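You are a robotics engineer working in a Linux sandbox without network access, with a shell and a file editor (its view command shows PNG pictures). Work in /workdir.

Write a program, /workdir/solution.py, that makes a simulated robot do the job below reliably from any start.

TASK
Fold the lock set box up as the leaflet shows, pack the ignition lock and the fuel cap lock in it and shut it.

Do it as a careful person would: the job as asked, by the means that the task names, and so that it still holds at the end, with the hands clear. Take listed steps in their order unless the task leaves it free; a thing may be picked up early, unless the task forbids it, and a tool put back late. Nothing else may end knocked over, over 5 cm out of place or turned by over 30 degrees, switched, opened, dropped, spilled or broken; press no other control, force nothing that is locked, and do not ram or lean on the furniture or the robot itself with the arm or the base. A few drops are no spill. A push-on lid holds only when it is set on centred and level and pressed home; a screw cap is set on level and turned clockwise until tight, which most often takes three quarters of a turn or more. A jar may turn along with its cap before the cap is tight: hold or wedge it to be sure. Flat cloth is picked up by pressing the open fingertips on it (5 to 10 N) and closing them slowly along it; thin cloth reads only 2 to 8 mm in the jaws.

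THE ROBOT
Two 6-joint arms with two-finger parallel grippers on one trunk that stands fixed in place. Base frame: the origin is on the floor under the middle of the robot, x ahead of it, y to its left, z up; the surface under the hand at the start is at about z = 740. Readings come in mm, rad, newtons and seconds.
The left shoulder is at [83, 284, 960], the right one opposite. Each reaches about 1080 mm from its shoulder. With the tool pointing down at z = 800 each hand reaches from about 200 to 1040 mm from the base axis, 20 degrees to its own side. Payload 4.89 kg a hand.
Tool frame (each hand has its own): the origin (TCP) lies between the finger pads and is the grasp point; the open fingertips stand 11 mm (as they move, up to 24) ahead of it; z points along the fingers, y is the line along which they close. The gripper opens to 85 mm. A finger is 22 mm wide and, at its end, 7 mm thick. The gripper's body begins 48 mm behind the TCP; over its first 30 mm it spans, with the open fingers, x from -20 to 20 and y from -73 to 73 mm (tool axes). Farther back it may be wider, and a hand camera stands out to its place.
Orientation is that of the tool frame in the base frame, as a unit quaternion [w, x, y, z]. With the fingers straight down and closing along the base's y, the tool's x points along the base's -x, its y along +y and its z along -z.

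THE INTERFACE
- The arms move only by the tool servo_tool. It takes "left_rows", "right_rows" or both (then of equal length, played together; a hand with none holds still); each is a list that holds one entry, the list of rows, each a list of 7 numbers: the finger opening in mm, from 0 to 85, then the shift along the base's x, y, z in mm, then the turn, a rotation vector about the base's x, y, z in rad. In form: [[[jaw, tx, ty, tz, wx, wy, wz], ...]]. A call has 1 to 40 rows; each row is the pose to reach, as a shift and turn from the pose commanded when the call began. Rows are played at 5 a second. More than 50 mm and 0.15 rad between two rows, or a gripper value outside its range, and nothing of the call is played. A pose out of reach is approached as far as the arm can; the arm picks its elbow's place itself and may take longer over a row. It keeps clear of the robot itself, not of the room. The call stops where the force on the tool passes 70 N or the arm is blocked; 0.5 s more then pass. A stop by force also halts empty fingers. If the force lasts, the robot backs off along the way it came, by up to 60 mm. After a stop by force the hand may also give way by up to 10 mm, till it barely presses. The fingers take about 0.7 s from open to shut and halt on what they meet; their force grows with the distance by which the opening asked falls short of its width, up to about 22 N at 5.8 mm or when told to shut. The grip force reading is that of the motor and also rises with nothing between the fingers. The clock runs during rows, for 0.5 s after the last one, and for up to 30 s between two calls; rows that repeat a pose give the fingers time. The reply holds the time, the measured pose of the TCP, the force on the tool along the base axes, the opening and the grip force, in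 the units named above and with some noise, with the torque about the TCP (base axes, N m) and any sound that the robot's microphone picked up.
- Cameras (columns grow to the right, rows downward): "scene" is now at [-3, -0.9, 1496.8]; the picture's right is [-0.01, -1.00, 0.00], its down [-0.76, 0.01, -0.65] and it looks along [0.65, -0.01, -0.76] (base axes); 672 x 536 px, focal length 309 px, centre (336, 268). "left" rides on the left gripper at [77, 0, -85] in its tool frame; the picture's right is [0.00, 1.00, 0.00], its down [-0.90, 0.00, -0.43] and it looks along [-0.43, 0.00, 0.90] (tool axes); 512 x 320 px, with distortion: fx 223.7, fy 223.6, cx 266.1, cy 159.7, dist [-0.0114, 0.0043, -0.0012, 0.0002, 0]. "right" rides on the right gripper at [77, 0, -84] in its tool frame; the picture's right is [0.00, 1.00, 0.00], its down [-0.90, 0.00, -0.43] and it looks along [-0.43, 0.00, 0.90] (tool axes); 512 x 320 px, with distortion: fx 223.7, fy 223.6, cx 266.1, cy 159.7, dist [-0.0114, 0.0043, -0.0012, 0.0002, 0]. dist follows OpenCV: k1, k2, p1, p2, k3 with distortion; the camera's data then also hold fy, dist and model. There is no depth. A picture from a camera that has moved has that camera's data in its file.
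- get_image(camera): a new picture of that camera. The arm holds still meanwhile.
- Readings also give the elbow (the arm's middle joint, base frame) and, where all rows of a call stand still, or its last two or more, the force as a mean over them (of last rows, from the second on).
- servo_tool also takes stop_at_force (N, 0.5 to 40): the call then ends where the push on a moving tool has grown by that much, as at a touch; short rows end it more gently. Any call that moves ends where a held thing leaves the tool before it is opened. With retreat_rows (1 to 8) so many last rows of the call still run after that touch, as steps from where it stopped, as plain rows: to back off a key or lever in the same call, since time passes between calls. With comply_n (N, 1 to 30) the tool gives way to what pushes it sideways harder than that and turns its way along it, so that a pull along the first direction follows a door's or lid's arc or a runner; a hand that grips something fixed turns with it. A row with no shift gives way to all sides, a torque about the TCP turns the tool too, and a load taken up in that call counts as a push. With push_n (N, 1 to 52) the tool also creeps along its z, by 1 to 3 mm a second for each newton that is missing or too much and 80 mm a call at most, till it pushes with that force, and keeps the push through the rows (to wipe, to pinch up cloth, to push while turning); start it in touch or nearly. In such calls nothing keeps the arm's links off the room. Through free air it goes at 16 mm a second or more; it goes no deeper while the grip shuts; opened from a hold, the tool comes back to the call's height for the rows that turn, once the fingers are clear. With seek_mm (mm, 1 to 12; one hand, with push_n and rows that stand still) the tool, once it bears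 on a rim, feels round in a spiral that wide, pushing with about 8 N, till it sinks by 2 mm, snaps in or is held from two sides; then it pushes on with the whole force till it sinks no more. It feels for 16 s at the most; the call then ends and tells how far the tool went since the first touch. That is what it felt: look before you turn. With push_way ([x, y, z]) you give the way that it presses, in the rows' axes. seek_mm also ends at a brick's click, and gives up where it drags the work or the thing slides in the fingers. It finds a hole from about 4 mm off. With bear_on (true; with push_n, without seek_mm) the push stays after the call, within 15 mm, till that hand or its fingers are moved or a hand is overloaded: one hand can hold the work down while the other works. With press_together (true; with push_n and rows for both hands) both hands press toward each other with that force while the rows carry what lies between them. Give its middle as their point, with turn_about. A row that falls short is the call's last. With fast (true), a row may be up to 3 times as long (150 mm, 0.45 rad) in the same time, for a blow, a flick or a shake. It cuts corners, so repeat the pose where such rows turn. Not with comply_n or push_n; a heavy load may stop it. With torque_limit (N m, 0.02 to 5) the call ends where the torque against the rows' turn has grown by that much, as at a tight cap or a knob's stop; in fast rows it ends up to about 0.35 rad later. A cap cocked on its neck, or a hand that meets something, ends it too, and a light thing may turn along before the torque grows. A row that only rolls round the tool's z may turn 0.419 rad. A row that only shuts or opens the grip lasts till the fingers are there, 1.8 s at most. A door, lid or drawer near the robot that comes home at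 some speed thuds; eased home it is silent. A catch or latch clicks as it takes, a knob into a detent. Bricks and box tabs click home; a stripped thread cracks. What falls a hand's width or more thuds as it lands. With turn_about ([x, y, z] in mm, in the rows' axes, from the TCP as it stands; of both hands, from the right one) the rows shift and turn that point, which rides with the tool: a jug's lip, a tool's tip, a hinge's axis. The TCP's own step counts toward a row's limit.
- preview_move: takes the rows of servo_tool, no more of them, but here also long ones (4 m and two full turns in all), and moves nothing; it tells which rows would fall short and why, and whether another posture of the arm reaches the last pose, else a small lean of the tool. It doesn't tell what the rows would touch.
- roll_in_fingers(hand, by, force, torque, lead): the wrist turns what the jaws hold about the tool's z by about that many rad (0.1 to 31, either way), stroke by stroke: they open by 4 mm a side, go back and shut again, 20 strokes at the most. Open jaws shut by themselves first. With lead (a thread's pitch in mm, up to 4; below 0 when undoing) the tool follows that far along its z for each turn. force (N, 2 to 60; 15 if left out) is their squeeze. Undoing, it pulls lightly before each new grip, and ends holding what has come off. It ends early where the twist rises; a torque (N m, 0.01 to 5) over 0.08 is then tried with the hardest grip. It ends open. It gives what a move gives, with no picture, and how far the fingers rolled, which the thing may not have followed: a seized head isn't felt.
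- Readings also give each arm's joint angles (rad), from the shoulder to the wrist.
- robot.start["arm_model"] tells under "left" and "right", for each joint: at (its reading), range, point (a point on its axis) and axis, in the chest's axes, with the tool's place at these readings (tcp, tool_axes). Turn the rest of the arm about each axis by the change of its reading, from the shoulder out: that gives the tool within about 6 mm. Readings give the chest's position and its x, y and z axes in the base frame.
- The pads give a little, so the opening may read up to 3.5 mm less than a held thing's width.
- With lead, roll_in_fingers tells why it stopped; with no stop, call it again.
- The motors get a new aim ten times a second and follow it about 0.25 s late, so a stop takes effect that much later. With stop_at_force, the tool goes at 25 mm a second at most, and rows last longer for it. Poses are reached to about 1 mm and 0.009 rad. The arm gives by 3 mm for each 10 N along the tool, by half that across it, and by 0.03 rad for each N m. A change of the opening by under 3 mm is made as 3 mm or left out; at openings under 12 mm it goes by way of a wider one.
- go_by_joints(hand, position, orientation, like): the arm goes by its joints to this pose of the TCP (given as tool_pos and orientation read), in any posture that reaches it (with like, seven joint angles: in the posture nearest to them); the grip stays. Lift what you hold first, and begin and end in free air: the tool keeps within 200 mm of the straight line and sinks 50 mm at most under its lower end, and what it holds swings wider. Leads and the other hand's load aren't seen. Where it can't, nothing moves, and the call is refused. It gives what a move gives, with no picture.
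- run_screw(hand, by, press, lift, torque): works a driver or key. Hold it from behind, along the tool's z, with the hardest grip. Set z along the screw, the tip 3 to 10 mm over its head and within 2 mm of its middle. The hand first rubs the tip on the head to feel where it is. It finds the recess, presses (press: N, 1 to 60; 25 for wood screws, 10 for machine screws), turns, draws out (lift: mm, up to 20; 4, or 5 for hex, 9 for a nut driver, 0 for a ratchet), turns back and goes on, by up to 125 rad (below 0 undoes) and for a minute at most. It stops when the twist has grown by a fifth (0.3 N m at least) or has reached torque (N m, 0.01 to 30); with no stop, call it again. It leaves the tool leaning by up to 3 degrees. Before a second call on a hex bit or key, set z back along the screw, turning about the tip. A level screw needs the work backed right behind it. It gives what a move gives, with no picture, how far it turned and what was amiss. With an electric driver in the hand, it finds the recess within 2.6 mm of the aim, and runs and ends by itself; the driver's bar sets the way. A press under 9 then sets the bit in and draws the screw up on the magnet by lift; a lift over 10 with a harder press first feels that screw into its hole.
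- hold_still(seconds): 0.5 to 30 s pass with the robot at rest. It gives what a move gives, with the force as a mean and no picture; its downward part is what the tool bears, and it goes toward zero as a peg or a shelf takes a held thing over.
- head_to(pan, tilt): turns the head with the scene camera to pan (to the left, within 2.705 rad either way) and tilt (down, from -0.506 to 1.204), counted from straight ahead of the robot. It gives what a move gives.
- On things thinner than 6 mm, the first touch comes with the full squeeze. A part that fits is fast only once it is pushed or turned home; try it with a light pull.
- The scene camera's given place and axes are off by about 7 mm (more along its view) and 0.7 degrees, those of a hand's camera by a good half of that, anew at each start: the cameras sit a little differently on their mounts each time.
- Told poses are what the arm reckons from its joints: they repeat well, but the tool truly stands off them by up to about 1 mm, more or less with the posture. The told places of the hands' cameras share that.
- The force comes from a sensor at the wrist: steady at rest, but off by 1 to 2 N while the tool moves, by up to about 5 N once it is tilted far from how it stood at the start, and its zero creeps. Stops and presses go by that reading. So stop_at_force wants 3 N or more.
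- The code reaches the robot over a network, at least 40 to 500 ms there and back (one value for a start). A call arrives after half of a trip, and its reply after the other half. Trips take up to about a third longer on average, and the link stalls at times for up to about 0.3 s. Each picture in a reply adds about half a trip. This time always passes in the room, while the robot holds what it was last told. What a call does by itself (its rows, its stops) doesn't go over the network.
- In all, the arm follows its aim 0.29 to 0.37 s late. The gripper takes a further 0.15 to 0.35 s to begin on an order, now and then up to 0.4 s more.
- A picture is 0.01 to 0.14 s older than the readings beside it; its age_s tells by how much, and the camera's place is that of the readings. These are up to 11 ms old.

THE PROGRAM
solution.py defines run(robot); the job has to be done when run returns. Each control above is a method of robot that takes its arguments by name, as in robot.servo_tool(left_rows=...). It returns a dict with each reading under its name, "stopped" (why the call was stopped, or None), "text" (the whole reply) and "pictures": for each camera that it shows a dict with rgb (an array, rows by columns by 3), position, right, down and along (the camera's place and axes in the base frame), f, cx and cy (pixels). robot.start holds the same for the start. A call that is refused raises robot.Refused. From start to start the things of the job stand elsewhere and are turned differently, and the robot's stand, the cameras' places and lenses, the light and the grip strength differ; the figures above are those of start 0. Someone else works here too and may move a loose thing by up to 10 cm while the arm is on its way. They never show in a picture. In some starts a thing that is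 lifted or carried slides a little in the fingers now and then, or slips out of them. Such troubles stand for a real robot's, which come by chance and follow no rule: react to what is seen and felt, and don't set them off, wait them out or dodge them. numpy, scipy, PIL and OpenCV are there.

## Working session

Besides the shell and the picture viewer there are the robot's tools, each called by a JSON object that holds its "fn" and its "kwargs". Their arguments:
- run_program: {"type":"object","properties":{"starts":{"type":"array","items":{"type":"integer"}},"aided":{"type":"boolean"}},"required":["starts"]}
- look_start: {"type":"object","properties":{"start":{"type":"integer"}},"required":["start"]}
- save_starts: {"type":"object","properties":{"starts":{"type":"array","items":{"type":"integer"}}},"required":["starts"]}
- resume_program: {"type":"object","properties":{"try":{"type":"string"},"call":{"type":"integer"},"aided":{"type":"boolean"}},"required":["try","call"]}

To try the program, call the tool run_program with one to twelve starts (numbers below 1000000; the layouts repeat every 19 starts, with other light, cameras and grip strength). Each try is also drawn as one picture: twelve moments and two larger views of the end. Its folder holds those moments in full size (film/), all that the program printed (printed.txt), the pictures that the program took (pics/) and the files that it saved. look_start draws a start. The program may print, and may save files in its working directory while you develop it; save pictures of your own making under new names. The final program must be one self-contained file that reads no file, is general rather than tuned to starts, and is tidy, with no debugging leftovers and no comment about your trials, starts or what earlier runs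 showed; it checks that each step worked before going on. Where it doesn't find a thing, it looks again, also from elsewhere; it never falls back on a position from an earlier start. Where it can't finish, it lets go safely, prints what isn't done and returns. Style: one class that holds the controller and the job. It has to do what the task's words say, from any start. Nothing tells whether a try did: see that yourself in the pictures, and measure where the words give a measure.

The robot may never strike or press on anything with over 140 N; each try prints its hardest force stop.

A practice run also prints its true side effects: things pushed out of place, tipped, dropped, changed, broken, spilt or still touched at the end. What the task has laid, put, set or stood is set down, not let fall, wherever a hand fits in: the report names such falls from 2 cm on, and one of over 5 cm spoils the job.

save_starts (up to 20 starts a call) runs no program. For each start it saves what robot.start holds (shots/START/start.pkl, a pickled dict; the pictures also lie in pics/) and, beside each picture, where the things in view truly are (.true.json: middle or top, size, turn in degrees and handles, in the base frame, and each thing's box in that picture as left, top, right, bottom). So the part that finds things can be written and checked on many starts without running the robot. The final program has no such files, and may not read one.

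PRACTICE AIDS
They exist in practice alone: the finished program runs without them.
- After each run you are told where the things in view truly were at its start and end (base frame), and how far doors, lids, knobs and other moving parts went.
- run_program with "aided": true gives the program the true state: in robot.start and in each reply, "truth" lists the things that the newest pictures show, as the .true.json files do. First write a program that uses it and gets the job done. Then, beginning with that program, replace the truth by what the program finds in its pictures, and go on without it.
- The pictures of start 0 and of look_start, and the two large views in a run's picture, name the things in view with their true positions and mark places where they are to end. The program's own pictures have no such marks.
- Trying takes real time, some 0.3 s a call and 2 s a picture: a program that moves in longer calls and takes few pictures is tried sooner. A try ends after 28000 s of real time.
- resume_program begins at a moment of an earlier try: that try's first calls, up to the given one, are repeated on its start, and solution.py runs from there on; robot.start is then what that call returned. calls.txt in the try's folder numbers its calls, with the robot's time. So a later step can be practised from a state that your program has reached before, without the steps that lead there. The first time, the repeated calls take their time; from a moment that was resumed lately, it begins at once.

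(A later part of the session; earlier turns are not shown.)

{"fn": "run_program", "kwargs": {"starts": [1913,1900,1901,1902,1904,1907,1909,1914,1916,1918], "aided": true}}

```text
start 1913: the program ran to its end; ended at 659 s after 282 calls; force stops 0; side effects: none; picture: runs/049_start1913/film.png
truly, at the start (base frame, mm): lock set box middle [788.0, -20.0, 741.0], turned 134.0 degrees; ignition lock middle [646.0, -370.0, 757.0], turned -46.0 degrees; lock set box inside top [787.0, -21.0, 743.0], turned 134.0 degrees; fuel cap lock middle [718.0, 238.0, 756.0], turned -120.0 degrees; lock set box left lid wing middle [730.0, -224.0, 741.0], turned to 0.0 degrees (shut 90.0, open 0.0); lock set box lid flap middle [599.0, -205.0, 741.0], turned to 0.0 degrees (shut 90.0, open 0.0); lock set box lid middle [659.0, -147.0, 741.0], turned to -0.0 degrees (shut 90.0, open 0.0); lock set box right front ear middle [775.0, 129.0, 741.0], turned to -0.0 degrees (shut 90.0, open 0.0); lock set box left back ear middle [803.0, -167.0, 741.0], turned to 0.0 degrees (shut 90.0, open 0.0); lock set box right side middle [707.0, 63.0, 741.0], turned to 0.0 degrees (shut 90.0, open 0.0); lock set box back wall middle [722.0, -85.0, 741.0], turned to -0.0 degrees (shut 90.0, open 0.0); lock set box right lid wing middle [583.0, -74.0, 741.0], turned to 0.0 degrees (shut 90.0, open 0.0); lock set box right back ear middle [641.0, -3.0, 741.0], turned to 0.0 degrees (shut 90.0, open 0.0); lock set box left side middle [869.0, -102.0, 741.0], turned to 0.0 degrees (shut 90.0, open 0.0); lock set box wall top middle [874.0, 65.0, 741.0], turned to -0.0 degrees (shut 90.0, open 0.0); lock set box inner wall middle [894.0, 83.0, 741.0], turned to 0.0 degrees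 (shut 90.0, open 0.0)
truly, at the end (base frame, mm): 
truly, parts that move: lock set box left lid wing turns from 90 (shut) to 0 (open) degrees: 0 at the start, 0 to 158.4 on the way, 94.5 at the end; lock set box lid flap turns from 90 (shut) to 0 (open) degrees: 0 at the start, 0 to 110.1 on the way, 87.2 at the end; lock set box lid turns from 90 (shut) to 0 (open) degrees: -0 at the start, -0.2 to 93 on the way, 93 at the end; lock set box right front ear turns from 90 (shut) to 0 (open) degrees: -0 at the start, -13.8 to 147.4 on the way, 89.6 at the end; lock set box left back ear turns from 90 (shut) to 0 (open) degrees: 0 at the start, -17.4 to 143.1 on the way, 89.6 at the end; lock set box right side turns from 90 (shut) to 0 (open) degrees: 0 at the start, 0 to 141.1 on the way, 89.5 at the end; lock set box back wall turns from 90 (shut) to 0 (open) degrees: -0 at the start, -0.8 to 90.5 on the way, 90 at the end; lock set box right lid wing turns from 90 (shut) to 0 (open) degrees: 0 at the start, 0 to 159.3 on the way, 95 at the end
The box is folded, both locks are in it and its lid is shut.

start 1900: the program ran to its end; ended at 628 s after 263 calls; force stops 0; side effects: none; picture: runs/049_start1900/film.png
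truly, at the start (base frame, mm): lock set box middle [642.0, 36.0, 741.0], turned -38.0 degrees; ignition lock middle [626.0, -381.0, 757.0], turned 118.0 degrees; lock set box inside top [643.0, 37.0, 743.0], turned -38.0 degrees; fuel cap lock middle [712.0, 395.0, 756.0], turned 177.0 degrees; lock set box left lid wing middle [674.0, 245.0, 741.0], turned to 0.0 degrees (shut 90.0, open 0.0); lock set box lid flap middle [807.0, 243.0, 741.0], turned to 0.0 degrees (shut 90.0, open 0.0); lock set box lid middle [755.0, 178.0, 741.0], turned to -0.0 degrees (shut 90.0, open 0.0); lock set box left back ear middle [609.0, 180.0, 741.0], turned to 0.0 degrees (shut 90.0, open 0.0); lock set box back wall middle [700.0, 109.0, 741.0], turned to -0.0 degrees (shut 90.0, open 0.0); lock set box right front ear middle [674.0, -110.0, 741.0], turned to -0.0 degrees (shut 90.0, open 0.0); lock set box right lid wing middle [839.0, 115.0, 741.0], turned to 0.0 degrees (shut 90.0, open 0.0); lock set box left side middle [551.0, 108.0, 741.0], turned to 0.0 degrees (shut 90.0, open 0.0); lock set box inner wall middle [550.0, -80.0, 741.0], turned to 0.0 degrees (shut 90.0, open 0.0); lock set box wall top middle [567.0, -59.0, 741.0], turned to -0.0 degrees (shut 90.0, open 0.0); lock set box right side middle [733.0, -36.0, 741.0], turned to 0.0 degrees (shut 90.0, open 0.0); lock set box front wall middle [584.0, -37.0, 741.0], turned to -0.0 degrees (shut 90.0, open 0.0)
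truly, at the end (base frame, mm): lock set box middle [616.0, -69.0, 741.0], turned -1.0 degrees; ignition lock middle [587.0, -60.0, 760.0], turned -131.0 degrees; lock set box inside top [616.0, -68.0, 743.0], turned -1.0 degrees; fuel cap lock middle [663.0, -65.0, 759.0], turned 177.0 degrees
truly, parts that move: lock set box left lid wing turns from 90 (shut) to 0 (open) degrees: 0 at the start, 0 to 161.6 on the way, 96.3 at the end; lock set box lid flap turns from 90 (shut) to 0 (open) degrees: 0 at the start, 0 to 109.1 on the way, 85.3 at the end; lock set box lid turns from 90 (shut) to 0 (open) degrees: -0 at the start, -0.2 to 94.5 on the way, 94.5 at the end; lock set box left back ear turns from 90 (shut) to 0 (open) degrees: 0 at the start, -18.3 to 144.9 on the way, 89.5 at the end; lock set box back wall turns from 90 (shut) to 0 (open) degrees: -0 at the start, -0.7 to 90.5 on the way, 88 at the end; lock set box right front ear turns from 90 (shut) to 0 (open) degrees: -0 at the start, -14.8 to 147.2 on the way, 89.6 at the end; lock set box right lid wing turns from 90 (shut) to 0 (open) degrees: 0 at the start, 0 to 161.4 on the way, 95.8 at the end; lock set box left side turns from 90 (shut) to 0 (open) degrees: 0 at the start, 0 to 142.7 on the way, 89.7 at the end
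The box is folded, both locks are in it and its lid is shut.

start 1901: the program ran to its end; ended at 648 s after 283 calls; force stops 0; side effects: none; picture: runs/049_start1901/film.png
truly, at the start (base frame, mm): lock set box middle [601.0, -63.0, 741.0], turned -109.0 degrees; ignition lock middle [723.0, -364.0, 757.0], turned -163.0 degrees; lock set box inside top [603.0, -64.0, 743.0], turned -109.0 degrees; fuel cap lock middle [694.0, 106.0, 756.0], turned -8.0 degrees; lock set box left front ear middle [550.0, 77.0, 741.0], turned to -0.0 degrees (shut 90.0, open 0.0); lock set box left side middle [640.0, 46.0, 741.0], turned to 0.0 degrees (shut 90.0, open 0.0); lock set box inner wall middle [462.0, -14.0, 741.0], turned to -0.0 degrees (shut 90.0, open 0.0); lock set box wall top middle [487.0, -23.0, 741.0], turned to -0.0 degrees (shut 90.0, open 0.0); lock set box front wall middle [513.0, -33.0, 741.0], turned to -0.0 degrees (shut 90.0, open 0.0); lock set box left back ear middle [727.0, 15.0, 741.0], turned to 0.0 degrees (shut 90.0, open 0.0); lock set box right side middle [563.0, -173.0, 741.0], turned to 0.0 degrees (shut 90.0, open 0.0); lock set box right back ear middle [650.0, -203.0, 741.0], turned to 0.0 degrees (shut 90.0, open 0.0); lock set box right front ear middle [473.0, -141.0, 741.0], turned to -0.0 degrees (shut 90.0, open 0.0); lock set box back wall middle [689.0, -94.0, 741.0], turned to -0.0 degrees (shut 90.0, open 0.0); lock set box right lid wing middle [740.0, -224.0, 741.0], turned to 0.0 degrees (shut 90.0, open 0.0); lock set box left lid wing middle [810.0, -26.0, 741.0], turned to 0.0 degrees (shut 90.0, open 0.0)
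truly, at the end (base frame, mm): 
truly, parts that move: lock set box left front ear turns from 90 (shut) to 0 (open) degrees: -0 at the start, -14.9 to 143.5 on the way, 89.6 at the end; lock set box left side turns from 90 (shut) to 0 (open) degrees: 0 at the start, -0.1 to 141.7 on the way, 89.5 at the end; lock set box inner wall turns from 90 (shut) to 0 (open) degrees: -0 at the start, -0.3 to 122.5 on the way, 93.6 at the end; lock set box wall top turns from 90 (shut) to 0 (open) degrees: -0 at the start, -0 to 87.4 on the way, 85.5 at the end; lock set box front wall turns from 90 (shut) to 0 (open) degrees: -0 at the start, -0 to 90.5 on the way, 89.4 at the end; lock set box left back ear turns from 90 (shut) to 0 (open) degrees: 0 at the start, -14.9 to 145.3 on the way, 89.5 at the end; lock set box right side turns from 90 (shut) to 0 (open) degrees: 0 at the start, -0.1 to 141.7 on the way, 90 at the end; lock set box right back ear turns from 90 (shut) to 0 (open) degrees: 0 at the start, -14.9 to 146.3 on the way, 89.5 at the end
The box is folded, both locks are in it and its lid is shut.

start 1902: the program ran to its end; ended at 656 s after 298 calls; force stops 0; side effects: none; picture: runs/049_start1902/film.png
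truly, at the start (base frame, mm): lock set box middle [700.0, -41.0, 741.0], turned 20.0 degrees; ignition lock middle [820.0, -387.0, 757.0], turned -136.0 degrees; lock set box inside top [699.0, -40.0, 743.0], turned 20.0 degrees; fuel cap lock middle [705.0, 270.0, 756.0], turned 114.0 degrees; lock set box right lid wing middle [737.0, 167.0, 741.0], turned to 0.0 degrees (shut 90.0, open 0.0); lock set box lid flap middle [612.0, 208.0, 741.0], turned to 0.0 degrees (shut 90.0, open 0.0); lock set box lid middle [639.0, 130.0, 741.0], turned to -0.0 degrees (shut 90.0, open 0.0); lock set box right back ear middle [778.0, 85.0, 741.0], turned to 0.0 degrees (shut 90.0, open 0.0); lock set box left front ear middle [623.0, -169.0, 741.0], turned to -0.0 degrees (shut 90.0, open 0.0); lock set box back wall middle [669.0, 47.0, 741.0], turned to -0.0 degrees (shut 90.0, open 0.0); lock set box left lid wing middle [539.0, 97.0, 741.0], turned to 0.0 degrees (shut 90.0, open 0.0); lock set box inner wall middle [749.0, -180.0, 741.0], turned to 0.0 degrees (shut 90.0, open 0.0); lock set box wall top middle [740.0, -155.0, 741.0], turned to -0.0 degrees (shut 90.0, open 0.0); lock set box front wall middle [731.0, -129.0, 741.0], turned to -0.0 degrees (shut 90.0, open 0.0); lock set box left side middle [591.0, -80.0, 741.0], turned to 0.0 degrees (shut 90.0, open 0.0); lock set box right side middle [809.0, -3.0, 741.0], turned to 0.0 degrees (shut 90.0, open 0.0)
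truly, at the end (base frame, mm): lock set box middle [661.0, -71.0, 741.0], turned 0.0 degrees; ignition lock middle [630.0, -64.0, 760.0], turned -131.0 degrees; lock set box inside top [661.0, -70.0, 743.0], turned 0.0 degrees; fuel cap lock middle [707.0, -69.0, 759.0], turned 114.0 degrees
truly, parts that move: lock set box right lid wing turns from 90 (shut) to 0 (open) degrees: 0 at the start, 0 to 159 on the way, 94.3 at the end; lock set box lid flap turns from 90 (shut) to 0 (open) degrees: 0 at the start, 0 to 111.5 on the way, 85.5 at the end; lock set box lid turns from 90 (shut) to 0 (open) degrees: -0 at the start, -0.2 to 94.2 on the way, 94.2 at the end; lock set box right back ear turns from 90 (shut) to 0 (open) degrees: 0 at the start, -16.5 to 145.1 on the way, 89.4 at the end; lock set box left front ear turns from 90 (shut) to 0 (open) degrees: -0 at the start, -16.8 to 147.3 on the way, 89.6 at the end; lock set box back wall turns from 90 (shut) to 0 (open) degrees: -0 at the start, -0.9 to 90.5 on the way, 87.5 at the end; lock set box left lid wing turns from 90 (shut) to 0 (open) degrees: 0 at the start, 0 to 160.5 on the way, 95.5 at the end; lock set box inner wall turns from 90 (shut) to 0 (open) degrees: 0 at the start, -0.1 to 122.3 on the way, 96.1 at the end
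The box is folded, both locks are in it and its lid is shut.

start 1904: the program ran to its end; ended at 711 s after 269 calls; force stops 0; side effects: none; picture: runs/049_start1904/film.png
truly, at the start (base frame, mm): lock set box middle [634.0, 33.0, 741.0], turned -155.0 degrees; ignition lock middle [613.0, -323.0, 757.0], turned -116.0 degrees; lock set box inside top [634.0, 31.0, 743.0], turned -155.0 degrees; fuel cap lock middle [769.0, 421.0, 756.0], turned -151.0 degrees; lock set box right lid wing middle [617.0, -179.0, 741.0], turned to 0.0 degrees (shut 90.0, open 0.0); lock set box right back ear middle [568.0, -100.0, 741.0], turned to 0.0 degrees (shut 90.0, open 0.0); lock set box lid middle [711.0, -132.0, 741.0], turned to -0.0 degrees (shut 90.0, open 0.0); lock set box back wall middle [673.0, -52.0, 741.0], turned to -0.0 degrees (shut 90.0, open 0.0); lock set box right side middle [529.0, -17.0, 741.0], turned to 0.0 degrees (shut 90.0, open 0.0); lock set box lid flap middle [746.0, -207.0, 741.0], turned to 0.0 degrees (shut 90.0, open 0.0); lock set box left lid wing middle [807.0, -90.0, 741.0], turned to 0.0 degrees (shut 90.0, open 0.0); lock set box left back ear middle [778.0, -2.0, 741.0], turned to 0.0 degrees (shut 90.0, open 0.0); lock set box inner wall middle [571.0, 166.0, 741.0], turned to 0.0 degrees (shut 90.0, open 0.0); lock set box right front ear middle [489.0, 69.0, 741.0], turned to -0.0 degrees (shut 90.0, open 0.0); lock set box wall top middle [582.0, 142.0, 741.0], turned to -0.0 degrees (shut 90.0, open 0.0); lock set box front wall middle [594.0, 117.0, 741.0], turned to -0.0 degrees (shut 90.0, open 0.0)
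truly, at the end (base frame, mm): 
truly, parts that move: lock set box right lid wing turns from 90 (shut) to 0 (open) degrees: 0 at the start, 0 to 158.6 on the way, 94.5 at the end; lock set box right back ear turns from 90 (shut) to 0 (open) degrees: 0 at the start, -18.5 to 147.6 on the way, 89.5 at the end; lock set box lid turns from 90 (shut) to 0 (open) degrees: -0 at the start, -0.2 to 93.5 on the way, 93.5 at the end; lock set box back wall turns from 90 (shut) to 0 (open) degrees: -0 at the start, -1.2 to 90.5 on the way, 89.4 at the end; lock set box right side turns from 90 (shut) to 0 (open) degrees: 0 at the start, 0 to 142.7 on the way, 89.5 at the end; lock set box lid flap turns from 90 (shut) to 0 (open) degrees: 0 at the start, 0 to 111.2 on the way, 86.6 at the end; lock set box left lid wing turns from 90 (shut) to 0 (open) degrees: 0 at the start, 0 to 159.9 on the way, 95.5 at the end; lock set box left back ear turns from 90 (shut) to 0 (open) degrees: 0 at the start, -13.1 to 144.1 on the way, 89.5 at the end
The box is folded, both locks are in it and its lid is shut.

start 1907: the program ran to its end; ended at 668 s after 272 calls; force stops 0; side effects: none; picture: runs/049_start1907/film.png
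truly, at the start (base frame, mm): lock set box middle [797.0, 0.0, 741.0], turned -20.0 degrees; ignition lock middle [836.0, -291.0, 757.0], turned -60.0 degrees; lock set box inside top [798.0, 1.0, 743.0], turned -20.0 degrees; fuel cap lock middle [777.0, 355.0, 756.0], turned -130.0 degrees; lock set box inner wall middle [746.0, -139.0, 741.0], turned to -0.0 degrees (shut 90.0, open 0.0); lock set box left lid wing middle [763.0, 209.0, 741.0], turned to 0.0 degrees (shut 90.0, open 0.0); lock set box wall top middle [756.0, -114.0, 741.0], turned to -0.0 degrees (shut 90.0, open 0.0); lock set box front wall middle [765.0, -88.0, 741.0], turned to -0.0 degrees (shut 90.0, open 0.0); lock set box left back ear middle [721.0, 127.0, 741.0], turned to 0.0 degrees (shut 90.0, open 0.0); lock set box lid flap middle [889.0, 248.0, 741.0], turned to 0.0 degrees (shut 90.0, open 0.0); lock set box right front ear middle [873.0, -130.0, 741.0], turned to -0.0 degrees (shut 90.0, open 0.0); lock set box left front ear middle [656.0, -49.0, 741.0], turned to -0.0 degrees (shut 90.0, open 0.0); lock set box lid middle [860.0, 170.0, 741.0], turned to -0.0 degrees (shut 90.0, open 0.0); lock set box back wall middle [830.0, 87.0, 741.0], turned to -0.0 degrees (shut 90.0, open 0.0); lock set box left side middle [689.0, 40.0, 741.0], turned to 0.0 degrees (shut 90.0, open 0.0); lock set box right side middle [906.0, -41.0, 741.0], turned to 0.0 degrees (shut 90.0, open 0.0)
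truly, at the end (base frame, mm): lock set box middle [710.0, -49.0, 741.0], turned 0.0 degrees; ignition lock middle [679.0, -45.0, 760.0], turned 50.0 degrees; lock set box inside top [710.0, -47.0, 743.0], turned 0.0 degrees; fuel cap lock middle [757.0, -46.0, 759.0], turned -130.0 degrees
truly, parts that move: lock set box inner wall turns from 90 (shut) to 0 (open) degrees: -0 at the start, -0 to 122.9 on the way, 96.3 at the end; lock set box left lid wing turns from 90 (shut) to 0 (open) degrees: 0 at the start, 0 to 158.6 on the way, 94.5 at the end; lock set box wall top turns from 90 (shut) to 0 (open) degrees: -0 at the start, -0 to 84.8 on the way, 82.8 at the end; lock set box front wall turns from 90 (shut) to 0 (open) degrees: -0 at the start, -0 to 90.8 on the way, 89.4 at the end; lock set box left back ear turns from 90 (shut) to 0 (open) degrees: 0 at the start, -16.7 to 146.5 on the way, 89.4 at the end; lock set box lid flap turns from 90 (shut) to 0 (open) degrees: 0 at the start, 0 to 105.1 on the way, 85.4 at the end; lock set box right front ear turns from 90 (shut) to 0 (open) degrees: -0 at the start, -14.8 to 145.6 on the way, 89.6 at the end; lock set box left front ear turns from 90 (shut) to 0 (open) degrees: -0 at the start, -16.8 to 145.8 on the way, 89.6 at the end
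The box is folded, both locks are in it and its lid is shut.

start 1909: the program ran to its end; ended at 697 s after 279 calls; force stops 0; side effects: none; picture: runs/049_start1909/film.png
truly, at the start (base frame, mm): lock set box middle [712.0, -3.0, 741.0], turned -124.0 degrees; ignition lock middle [821.0, -410.0, 757.0], turned 44.0 degrees; lock set box inside top [713.0, -4.0, 743.0], turned -124.0 degrees; fuel cap lock middle [859.0, 348.0, 756.0], turned -99.0 degrees; lock set box left front ear middle [697.0, 146.0, 741.0], turned to -0.0 degrees (shut 90.0, open 0.0); lock set box inner wall middle [589.0, 78.0, 741.0], turned to 0.0 degrees (shut 90.0, open 0.0); lock set box wall top middle [611.0, 64.0, 741.0], turned to -0.0 degrees (shut 90.0, open 0.0); lock set box front wall middle [634.0, 48.0, 741.0], turned to -0.0 degrees (shut 90.0, open 0.0); lock set box left side middle [776.0, 93.0, 741.0], turned to 0.0 degrees (shut 90.0, open 0.0); lock set box right back ear middle [725.0, -151.0, 741.0], turned to 0.0 degrees (shut 90.0, open 0.0); lock set box right lid wing middle [808.0, -192.0, 741.0], turned to 0.0 degrees (shut 90.0, open 0.0); lock set box right side middle [648.0, -100.0, 741.0], turned to 0.0 degrees (shut 90.0, open 0.0); lock set box right front ear middle [569.0, -47.0, 741.0], turned to -0.0 degrees (shut 90.0, open 0.0); lock set box left back ear middle [853.0, 42.0, 741.0], turned to 0.0 degrees (shut 90.0, open 0.0)
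truly, at the end (base frame, mm): 
truly, parts that move: lock set box left front ear turns from 90 (shut) to 0 (open) degrees: -0 at the start, -14.4 to 143.8 on the way, 89.6 at the end; lock set box inner wall turns from 90 (shut) to 0 (open) degrees: 0 at the start, -0.1 to 124.6 on the way, 95.8 at the end; lock set box wall top turns from 90 (shut) to 0 (open) degrees: -0 at the start, -0 to 85.2 on the way, 83.3 at the end; lock set box front wall turns from 90 (shut) to 0 (open) degrees: -0 at the start, -0 to 90.7 on the way, 89.4 at the end; lock set box left side turns from 90 (shut) to 0 (open) degrees: 0 at the start, -0.1 to 141.4 on the way, 89.5 at the end; lock set box right back ear turns from 90 (shut) to 0 (open) degrees: 0 at the start, -16.2 to 146.1 on the way, 89.6 at the end; lock set box right lid wing turns from 90 (shut) to 0 (open) degrees: 0 at the start, 0 to 159.2 on the way, 95 at the end; lock set box right side turns from 90 (shut) to 0 (open) degrees: 0 at the start, -0.2 to 141.9 on the way, 89.9 at the end
The box is folded, both locks are in it and its lid is shut.

start 1914: the program ran to its end; ended at 670 s after 308 calls; force stops 0; side effects: none; picture: runs/049_start1914/film.png
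truly, at the start (base frame, mm): lock set box middle [763.0, 45.0, 741.0], turned 9.0 degrees; ignition lock middle [590.0, -308.0, 757.0], turned 62.0 degrees; lock set box inside top [762.0, 46.0, 743.0], turned 9.0 degrees; fuel cap lock middle [820.0, 360.0, 756.0], turned -113.0 degrees; lock set box left front ear middle [663.0, -67.0, 741.0], turned to -0.0 degrees (shut 90.0, open 0.0); lock set box lid flap middle [722.0, 306.0, 741.0], turned to 0.0 degrees (shut 90.0, open 0.0); lock set box inner wall middle [785.0, -101.0, 741.0], turned to -0.0 degrees (shut 90.0, open 0.0); lock set box wall top middle [781.0, -75.0, 741.0], turned to -0.0 degrees (shut 90.0, open 0.0); lock set box front wall middle [777.0, -48.0, 741.0], turned to -0.0 degrees (shut 90.0, open 0.0); lock set box lid middle [735.0, 224.0, 741.0], turned to -0.0 degrees (shut 90.0, open 0.0); lock set box left lid wing middle [631.0, 211.0, 741.0], turned to 0.0 degrees (shut 90.0, open 0.0); lock set box right lid wing middle [838.0, 243.0, 741.0], turned to 0.0 degrees (shut 90.0, open 0.0); lock set box left side middle [648.0, 27.0, 741.0], turned to 0.0 degrees (shut 90.0, open 0.0); lock set box back wall middle [748.0, 137.0, 741.0], turned to -0.0 degrees (shut 90.0, open 0.0); lock set box right front ear middle [891.0, -31.0, 741.0], turned to -0.0 degrees (shut 90.0, open 0.0); lock set box left back ear middle [634.0, 119.0, 741.0], turned to 0.0 degrees (shut 90.0, open 0.0)
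truly, at the end (base frame, mm): lock set box middle [666.0, -67.0, 741.0], turned 1.0 degrees; ignition lock middle [634.0, -64.0, 760.0], turned 50.0 degrees; lock set box inside top [666.0, -65.0, 743.0], turned 1.0 degrees; fuel cap lock middle [712.0, -64.0, 759.0], turned -113.0 degrees
truly, parts that move: lock set box left front ear turns from 90 (shut) to 0 (open) degrees: -0 at the start, -17.4 to 146.6 on the way, 89.6 at the end; lock set box lid flap turns from 90 (shut) to 0 (open) degrees: 0 at the start, 0 to 108.2 on the way, 85.7 at the end; lock set box inner wall turns from 90 (shut) to 0 (open) degrees: -0 at the start, -0.1 to 123.4 on the way, 87.8 at the end; lock set box wall top turns from 90 (shut) to 0 (open) degrees: -0 at the start, -0 to 93.4 on the way, 91.4 at the end; lock set box front wall turns from 90 (shut) to 0 (open) degrees: -0 at the start, -0 to 90.7 on the way, 89.4 at the end; lock set box lid turns from 90 (shut) to 0 (open) degrees: -0 at the start, -0.2 to 94.1 on the way, 94.1 at the end; lock set box left lid wing turns from 90 (shut) to 0 (open) degrees: 0 at the start, 0 to 158.9 on the way, 94.8 at the end; lock set box right lid wing turns from 90 (shut) to 0 (open) degrees: 0 at the start, 0 to 158.5 on the way, 94.5 at the end
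The box is folded, both locks are in it and its lid is shut.

start 1916: the program ran to its end; ended at 687 s after 293 calls; force stops 0; side effects: none; picture: runs/049_start1916/film.png
truly, at the start (base frame, mm): lock set box middle [583.0, 45.0, 741.0], turned -17.0 degrees; ignition lock middle [663.0, -308.0, 757.0], turned 78.0 degrees; lock set box inside top [584.0, 47.0, 743.0], turned -17.0 degrees; fuel cap lock middle [541.0, 347.0, 756.0], turned -167.0 degrees; lock set box inner wall middle [539.0, -96.0, 741.0], turned to 0.0 degrees (shut 90.0, open 0.0); lock set box wall top middle [547.0, -70.0, 741.0], turned to -0.0 degrees (shut 90.0, open 0.0); lock set box right front ear middle [665.0, -80.0, 741.0], turned to -0.0 degrees (shut 90.0, open 0.0); lock set box lid flap middle [662.0, 298.0, 741.0], turned to 0.0 degrees (shut 90.0, open 0.0); lock set box lid middle [637.0, 218.0, 741.0], turned to -0.0 degrees (shut 90.0, open 0.0); lock set box front wall middle [556.0, -44.0, 741.0], turned to -0.0 degrees (shut 90.0, open 0.0); lock set box right lid wing middle [738.0, 190.0, 741.0], turned to 0.0 degrees (shut 90.0, open 0.0); lock set box left lid wing middle [538.0, 252.0, 741.0], turned to 0.0 degrees (shut 90.0, open 0.0); lock set box back wall middle [611.0, 134.0, 741.0], turned to -0.0 degrees (shut 90.0, open 0.0); lock set box right back ear middle [721.0, 100.0, 741.0], turned to 0.0 degrees (shut 90.0, open 0.0); lock set box left front ear middle [445.0, -11.0, 741.0], turned to -0.0 degrees (shut 90.0, open 0.0); lock set box left back ear middle [501.0, 168.0, 741.0], turned to 0.0 degrees (shut 90.0, open 0.0)
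truly, at the end (base frame, mm): lock set box middle [563.0, -30.0, 741.0], turned 0.0 degrees; ignition lock middle [533.0, -27.0, 760.0], turned 49.0 degrees; lock set box inside top [563.0, -28.0, 743.0], turned 0.0 degrees; fuel cap lock middle [609.0, -29.0, 759.0], turned -168.0 degrees
truly, parts that move: lock set box inner wall turns from 90 (shut) to 0 (open) degrees: 0 at the start, -0.1 to 122.8 on the way, 97.7 at the end; lock set box wall top turns from 90 (shut) to 0 (open) degrees: -0 at the start, -0 to 83.2 on the way, 81.3 at the end; lock set box right front ear turns from 90 (shut) to 0 (open) degrees: -0 at the start, -14.9 to 144.6 on the way, 89.6 at the end; lock set box lid flap turns from 90 (shut) to 0 (open) degrees: 0 at the start, 0 to 107.8 on the way, 87 at the end; lock set box lid turns from 90 (shut) to 0 (open) degrees: -0 at the start, -0.1 to 93.2 on the way, 93.2 at the end; lock set box front wall turns from 90 (shut) to 0 (open) degrees: -0 at the start, -0 to 90.7 on the way, 89.5 at the end; lock set box right lid wing turns from 90 (shut) to 0 (open) degrees: 0 at the start, 0 to 159.1 on the way, 94.9 at the end; lock set box left lid wing turns from 90 (shut) to 0 (open) degrees: 0 at the start, 0 to 159.5 on the way, 95.2 at the end
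The box is folded, both locks are in it and its lid is shut.

start 1918: the program ran to its end; ended at 705 s after 289 calls; force stops 0; side effects: none; picture: runs/049_start1918/film.png
truly, at the start (base frame, mm): lock set box middle [680.0, 32.0, 741.0], turned 157.0 degrees; ignition lock middle [635.0, -294.0, 757.0], turned -173.0 degrees; lock set box inside top [680.0, 30.0, 743.0], turned 157.0 degrees; fuel cap lock middle [589.0, 468.0, 756.0], turned -130.0 degrees; lock set box right lid wing middle [511.0, -95.0, 741.0], turned to 0.0 degrees (shut 90.0, open 0.0); lock set box lid middle [608.0, -134.0, 741.0], turned to -0.0 degrees (shut 90.0, open 0.0); lock set box lid flap middle [575.0, -211.0, 741.0], turned to 0.0 degrees (shut 90.0, open 0.0); lock set box back wall middle [643.0, -54.0, 741.0], turned to -0.0 degrees (shut 90.0, open 0.0); lock set box right back ear middle [538.0, -7.0, 741.0], turned to 0.0 degrees (shut 90.0, open 0.0); lock set box left lid wing middle [704.0, -179.0, 741.0], turned to 0.0 degrees (shut 90.0, open 0.0); lock set box left back ear middle [750.0, -99.0, 741.0], turned to 0.0 degrees (shut 90.0, open 0.0); lock set box right side middle [574.0, 78.0, 741.0], turned to 0.0 degrees (shut 90.0, open 0.0); lock set box right front ear middle [612.0, 165.0, 741.0], turned to -0.0 degrees (shut 90.0, open 0.0); lock set box inner wall middle [739.0, 167.0, 741.0], turned to 0.0 degrees (shut 90.0, open 0.0); lock set box left side middle [787.0, -14.0, 741.0], turned to 0.0 degrees (shut 90.0, open 0.0); lock set box wall top middle [728.0, 143.0, 741.0], turned to -0.0 degrees (shut 90.0, open 0.0)
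truly, at the end (base frame, mm): lock set box middle [614.0, 70.0, 741.0], turned 180.0 degrees
truly, parts that move: lock set box right lid wing turns from 90 (shut) to 0 (open) degrees: 0 at the start, 0 to 158.9 on the way, 94.9 at the end; lock set box lid turns from 90 (shut) to 0 (open) degrees: -0 at the start, -0.3 to 93.7 on the way, 93.7 at the end; lock set box lid flap turns from 90 (shut) to 0 (open) degrees: 0 at the start, 0 to 109.5 on the way, 86.3 at the end; lock set box back wall turns from 90 (shut) to 0 (open) degrees: -0 at the start, -1.2 to 90.5 on the way, 89.2 at the end; lock set box right back ear turns from 90 (shut) to 0 (open) degrees: 0 at the start, -16.8 to 145.9 on the way, 89.5 at the end; lock set box left lid wing turns from 90 (shut) to 0 (open) degrees: 0 at the start, 0 to 158.6 on the way, 94.7 at the end; lock set box left back ear turns from 90 (shut) to 0 (open) degrees: 0 at the start, -16.8 to 145.5 on the way, 89.9 at the end; lock set box right side turns from 90 (shut) to 0 (open) degrees: 0 at the start, 0 to 142.1 on the way, 89.5 at the end
The box is folded, both locks are in it and its lid is shut.
```

```bash
cd /workdir; ./sm 049 | cut -c1-330
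```

```text
049_start1900 fit 0.75 ang 84 84 82 81 78 80 95 97 48 Fmax 45 tuck 14 6 109 free 0 slides 1 grasps 2 lost 1 drift 0 short 0 ['time 627.5'] OK
049_start1901 fit 0.36 ang 83 83 79 79 81 83 95 96 48 Fmax 44 tuck 14 9 107 free 0 slides 2 grasps 3 lost 1 drift 0 short 0 ['time 647.5'] OK
049_start1902 fit 0.55 ang 83 83 79 81 72 79 93 94 45 Fmax 44 tuck 14 10 112 free 0 slides 2 grasps 3 lost 0 drift 0 short 0 ['time 655.7'] OK
049_start1904 fit 0.59 ang 84 82 79 78 84 84 93 94 45 Fmax 45 tuck 15 10 111 free 0 slides 1 grasps 2 lost 1 drift 0 short 0 ['time 710.5'] OK
049_start1907 fit 0.72 ang 83 83 78 79 73 80 93 94 45 Fmax 41 tuck 14 11 105 free 0 slides 1 grasps 2 lost 0 drift 0 short 0 ['time 667.4'] OK
049_start1909 fit 0.76 ang 84 83 78 81 82 82 92 96 45 Fmax 40 tuck 15 7 110 free 0 slides 1 grasps 3 lost 1 drift 0 short 0 ['time 696.5'] OK
049_start1913 fit 0.51 ang 82 83 77 80 78 82 95 93 45 Fmax 43 tuck 15 10 110 free 0 slides 2 grasps 3 lost 1 drift 0 short 0 ['time 658.7'] OK
049_start1914 fit 0.42 ang 83 83 81 80 79 81 93 94 48 Fmax 46 tuck 15 8 108 free 0 slides 3 grasps 4 lost 1 drift 0 short 0 ['time 669.8'] OK
049_start1916 fit 0.64 ang 84 83 84 78 81 83 94 93 51 Fmax 42 tuck 15 10 108 free 0 slides 2 grasps 3 lost 1 drift 0 short 0 ['time 686.2'] OK
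049_start1918 fit 0.73 ang 84 84 76 79 84 83 92 94 48 Fmax 41 tuck 15 8 110 free 0 slides 2 grasps 3 lost 1 drift 0 short 0 ['time 704.5'] OK
```

```bash
cd /workdir; grep -h "left the tool" runs/049_*/log.txt | cut -d' ' -f1,2 | tr '\n' ';'; echo; grep -h "left the tool" runs/049_start1909/log.txt | cut -c1-300; grep -c . runs/049_start1909/log.txt; grep -E "grasp|transfer|see_locks" runs/049_start1909/log.txt | sed -E "s/ (Lf|Rf|Lb|Rb|Ls|Rs|F|T|I|Lw|Rw|Fl)=-?[0-9]+//g" | cut -c1-170 | head -24
```

```text
129 fold_front:903;150 fold_front:903;255 tuck_lid:1219<shut_lid;265 tuck_lid:1219<shut_lid;268 tuck_lid:1219<shut_lid;294 tuck_lid:1219<shut_lid;280 tuck_lid:1219<shut_lid;277 tuck_lid:1219<shut_lid;
265 tuck_lid:1219<shut_lid L[0.3 33.1 61.7]f[1 3 2]w86 F[-0.5 -64. 60.9]f[0 -2 0]w0 box(1.2,0.3,-0.1) B=89 F=89 Fl=106 I=96 Lb=90 Lid=69 Lw=96 Rb=90 Rf=90 Rs=90 Rw=95 T=83 STOP stopped in row 2 (right hand): the held thing left the tool; the commanded pose is now the measured one
346
   # see_locks {}  
   # see_locks {}  
   # see_locks {'ign': {'mid': [820.9, -407.6], 'len': 106.26, 'bre': 47.9, 'hea': 43.84}}  
198 grasp:1048<pack_locks L[99.7 472.8 74.9]f[1 0 0]w85 box(0.6,1.4,-0.5) ign[821 -410 757] fue[859 348 756]
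199 grasp:1049<pack_locks PIC right box(0.6,1.4,-0.5) ign[821 -410 757] fue[859 348 756]
   # see_locks {'ign': {'mid': [824.0, -405.7], 'len': 109.77, 'bre': 47.03, 'hea': 43.92}}  
200 grasp:1052<pack_locks L[99.8 472.8 65.8]f[0 0 0]w54 box(0.6,1.4,-0.5) ign[821 -410 757] fue[859 348 756]
201 grasp:1053<pack_locks L[100.4 472.8 11.1]f[0 0 0]w54 box(0.6,1.4,-0.5) ign[821 -410 757] fue[859 348 756]
202 grasp:1054<pack_locks L[100.5 472.8 7.9]f[0 0 0]w30 box(0.6,1.4,-0.5) ign[820 -409 757] fue[859 348 756]
203 grasp:1055<pack_locks L[100.4 472.8 7.9]f[1 1 1]w30 box(0.6,1.4,-0.5) ign[820 -409 757] fue[859 348 756]
204 carry:1070<transfer L[-29.5 3.1 74.7]f[1 0 -3]w30 box(0.4,1.4,-0.4) ign[679 60 823] fue[859 348 756]
205 lower:1076<transfer L[-30. 3.2 11.2]f[0 0 -2]w30 box(0.4,1.4,-0.4) ign[678 60 760] fue[859 348 756] STOP stopped in row 18 (right hand): the force on the tool changed
206 release:251<transfer L[-30. 3.2 12.5]f[0 0 -1]w41 box(0.4,1.4,-0.4) ign[678 60 760] fue[859 348 756]
207 release:252<transfer L[-29.9 3.1 109.8]f[0 0 -2]w41 box(0.4,1.4,-0.4) ign[678 60 760] fue[859 348 756]
208 transfer:1096<pack_locks L[-29.9 3.1 109.9]f[0 0 -1]w41 box(0.4,1.4,-0.4)
   # see_locks {'ign': {'mid': [672.8, 59.6], 'len': 104.29, 'bre': 47.44, 'hea': -49.63}}  
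   # see_locks {'ign': {'mid': [680.8, 58.7], 'len': 106.75, 'bre': 46.79, 'hea': -48.92}}  
   # see_locks {'fue': {'mid': [860.2, 348.4], 'len': 57.18, 'bre': 54.17, 'hea': 74.13}}  
218 grasp:1048<pack_locks F[157. -282.6 70.8]f[0 0 0]w85 box(0.4,1.2,-0.2) ign[678 60 760] fue[865 403 756]
219 grasp:1049<pack_locks PIC left box(0.4,1.2,-0.2) ign[678 60 760] fue[865 403 756]
   # see_locks {}  
220 grasp:1059<pack_locks F[156.8 -282.5 121.8]f[0 0 0]w80 box(0.4,1.2,-0.2) ign[678 60 760] fue[865 403 756]
   # see_locks {'ign': {'mid': [672.9, 59.7], 'len': 104.54, 'bre': 47.37, 'hea': -49.67}}  
   # see_locks {'ign': {'mid': [681.1, 58.6], 'len': 107.67, 'bre': 46.75, 'hea': -48.85}}  
```

View /workdir/runs/049_start1913/film.png

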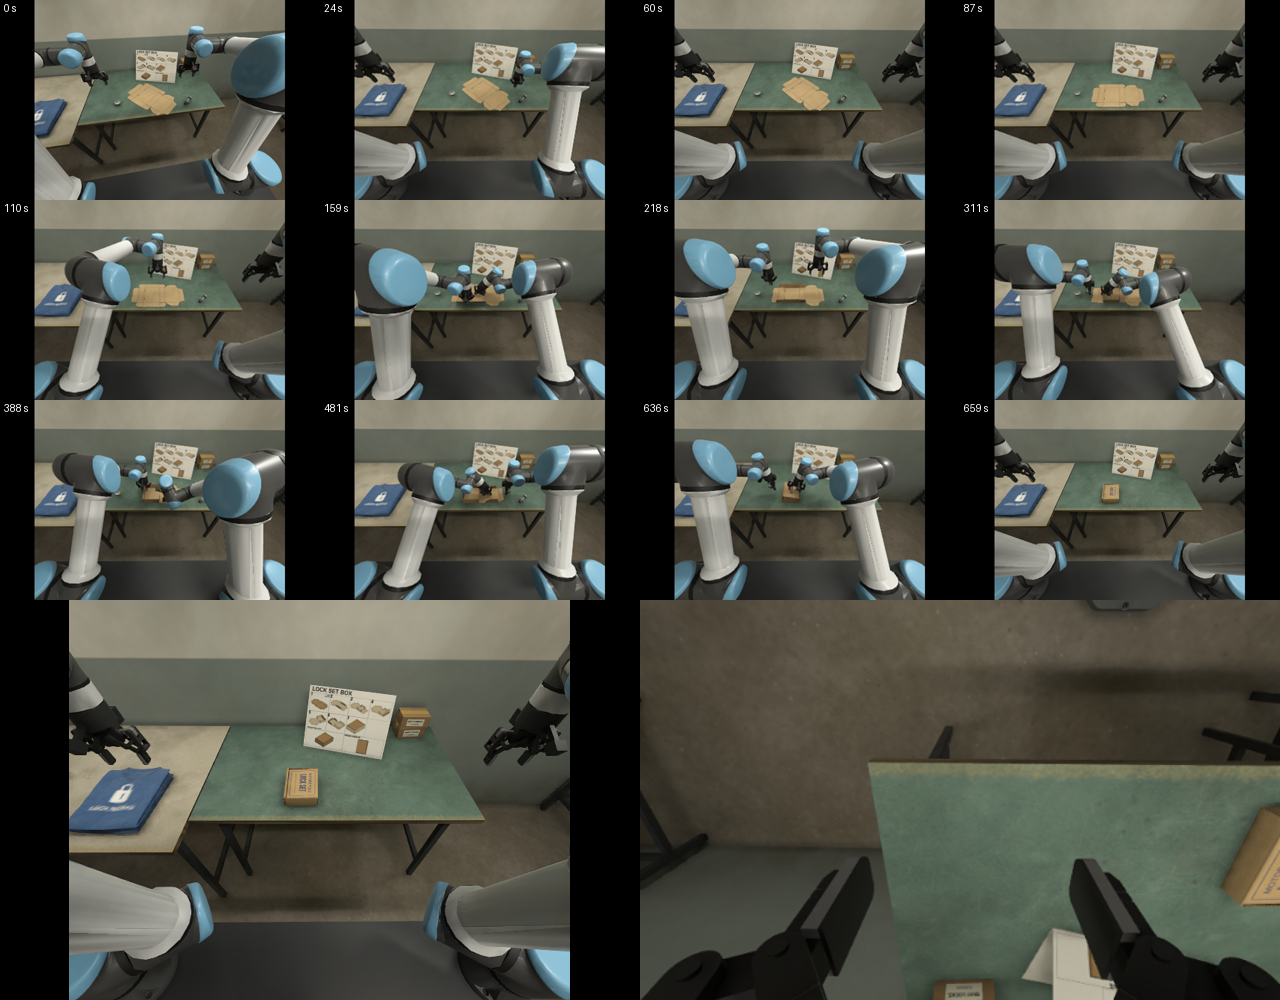

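```bash
cd /workdir; ./mk final; cp solution.py dev/final_v1.py; grep -n -i -E "truth|dbg|debug|open\(|start [0-9]" solution.py
```

```text
1292 solution.py
```

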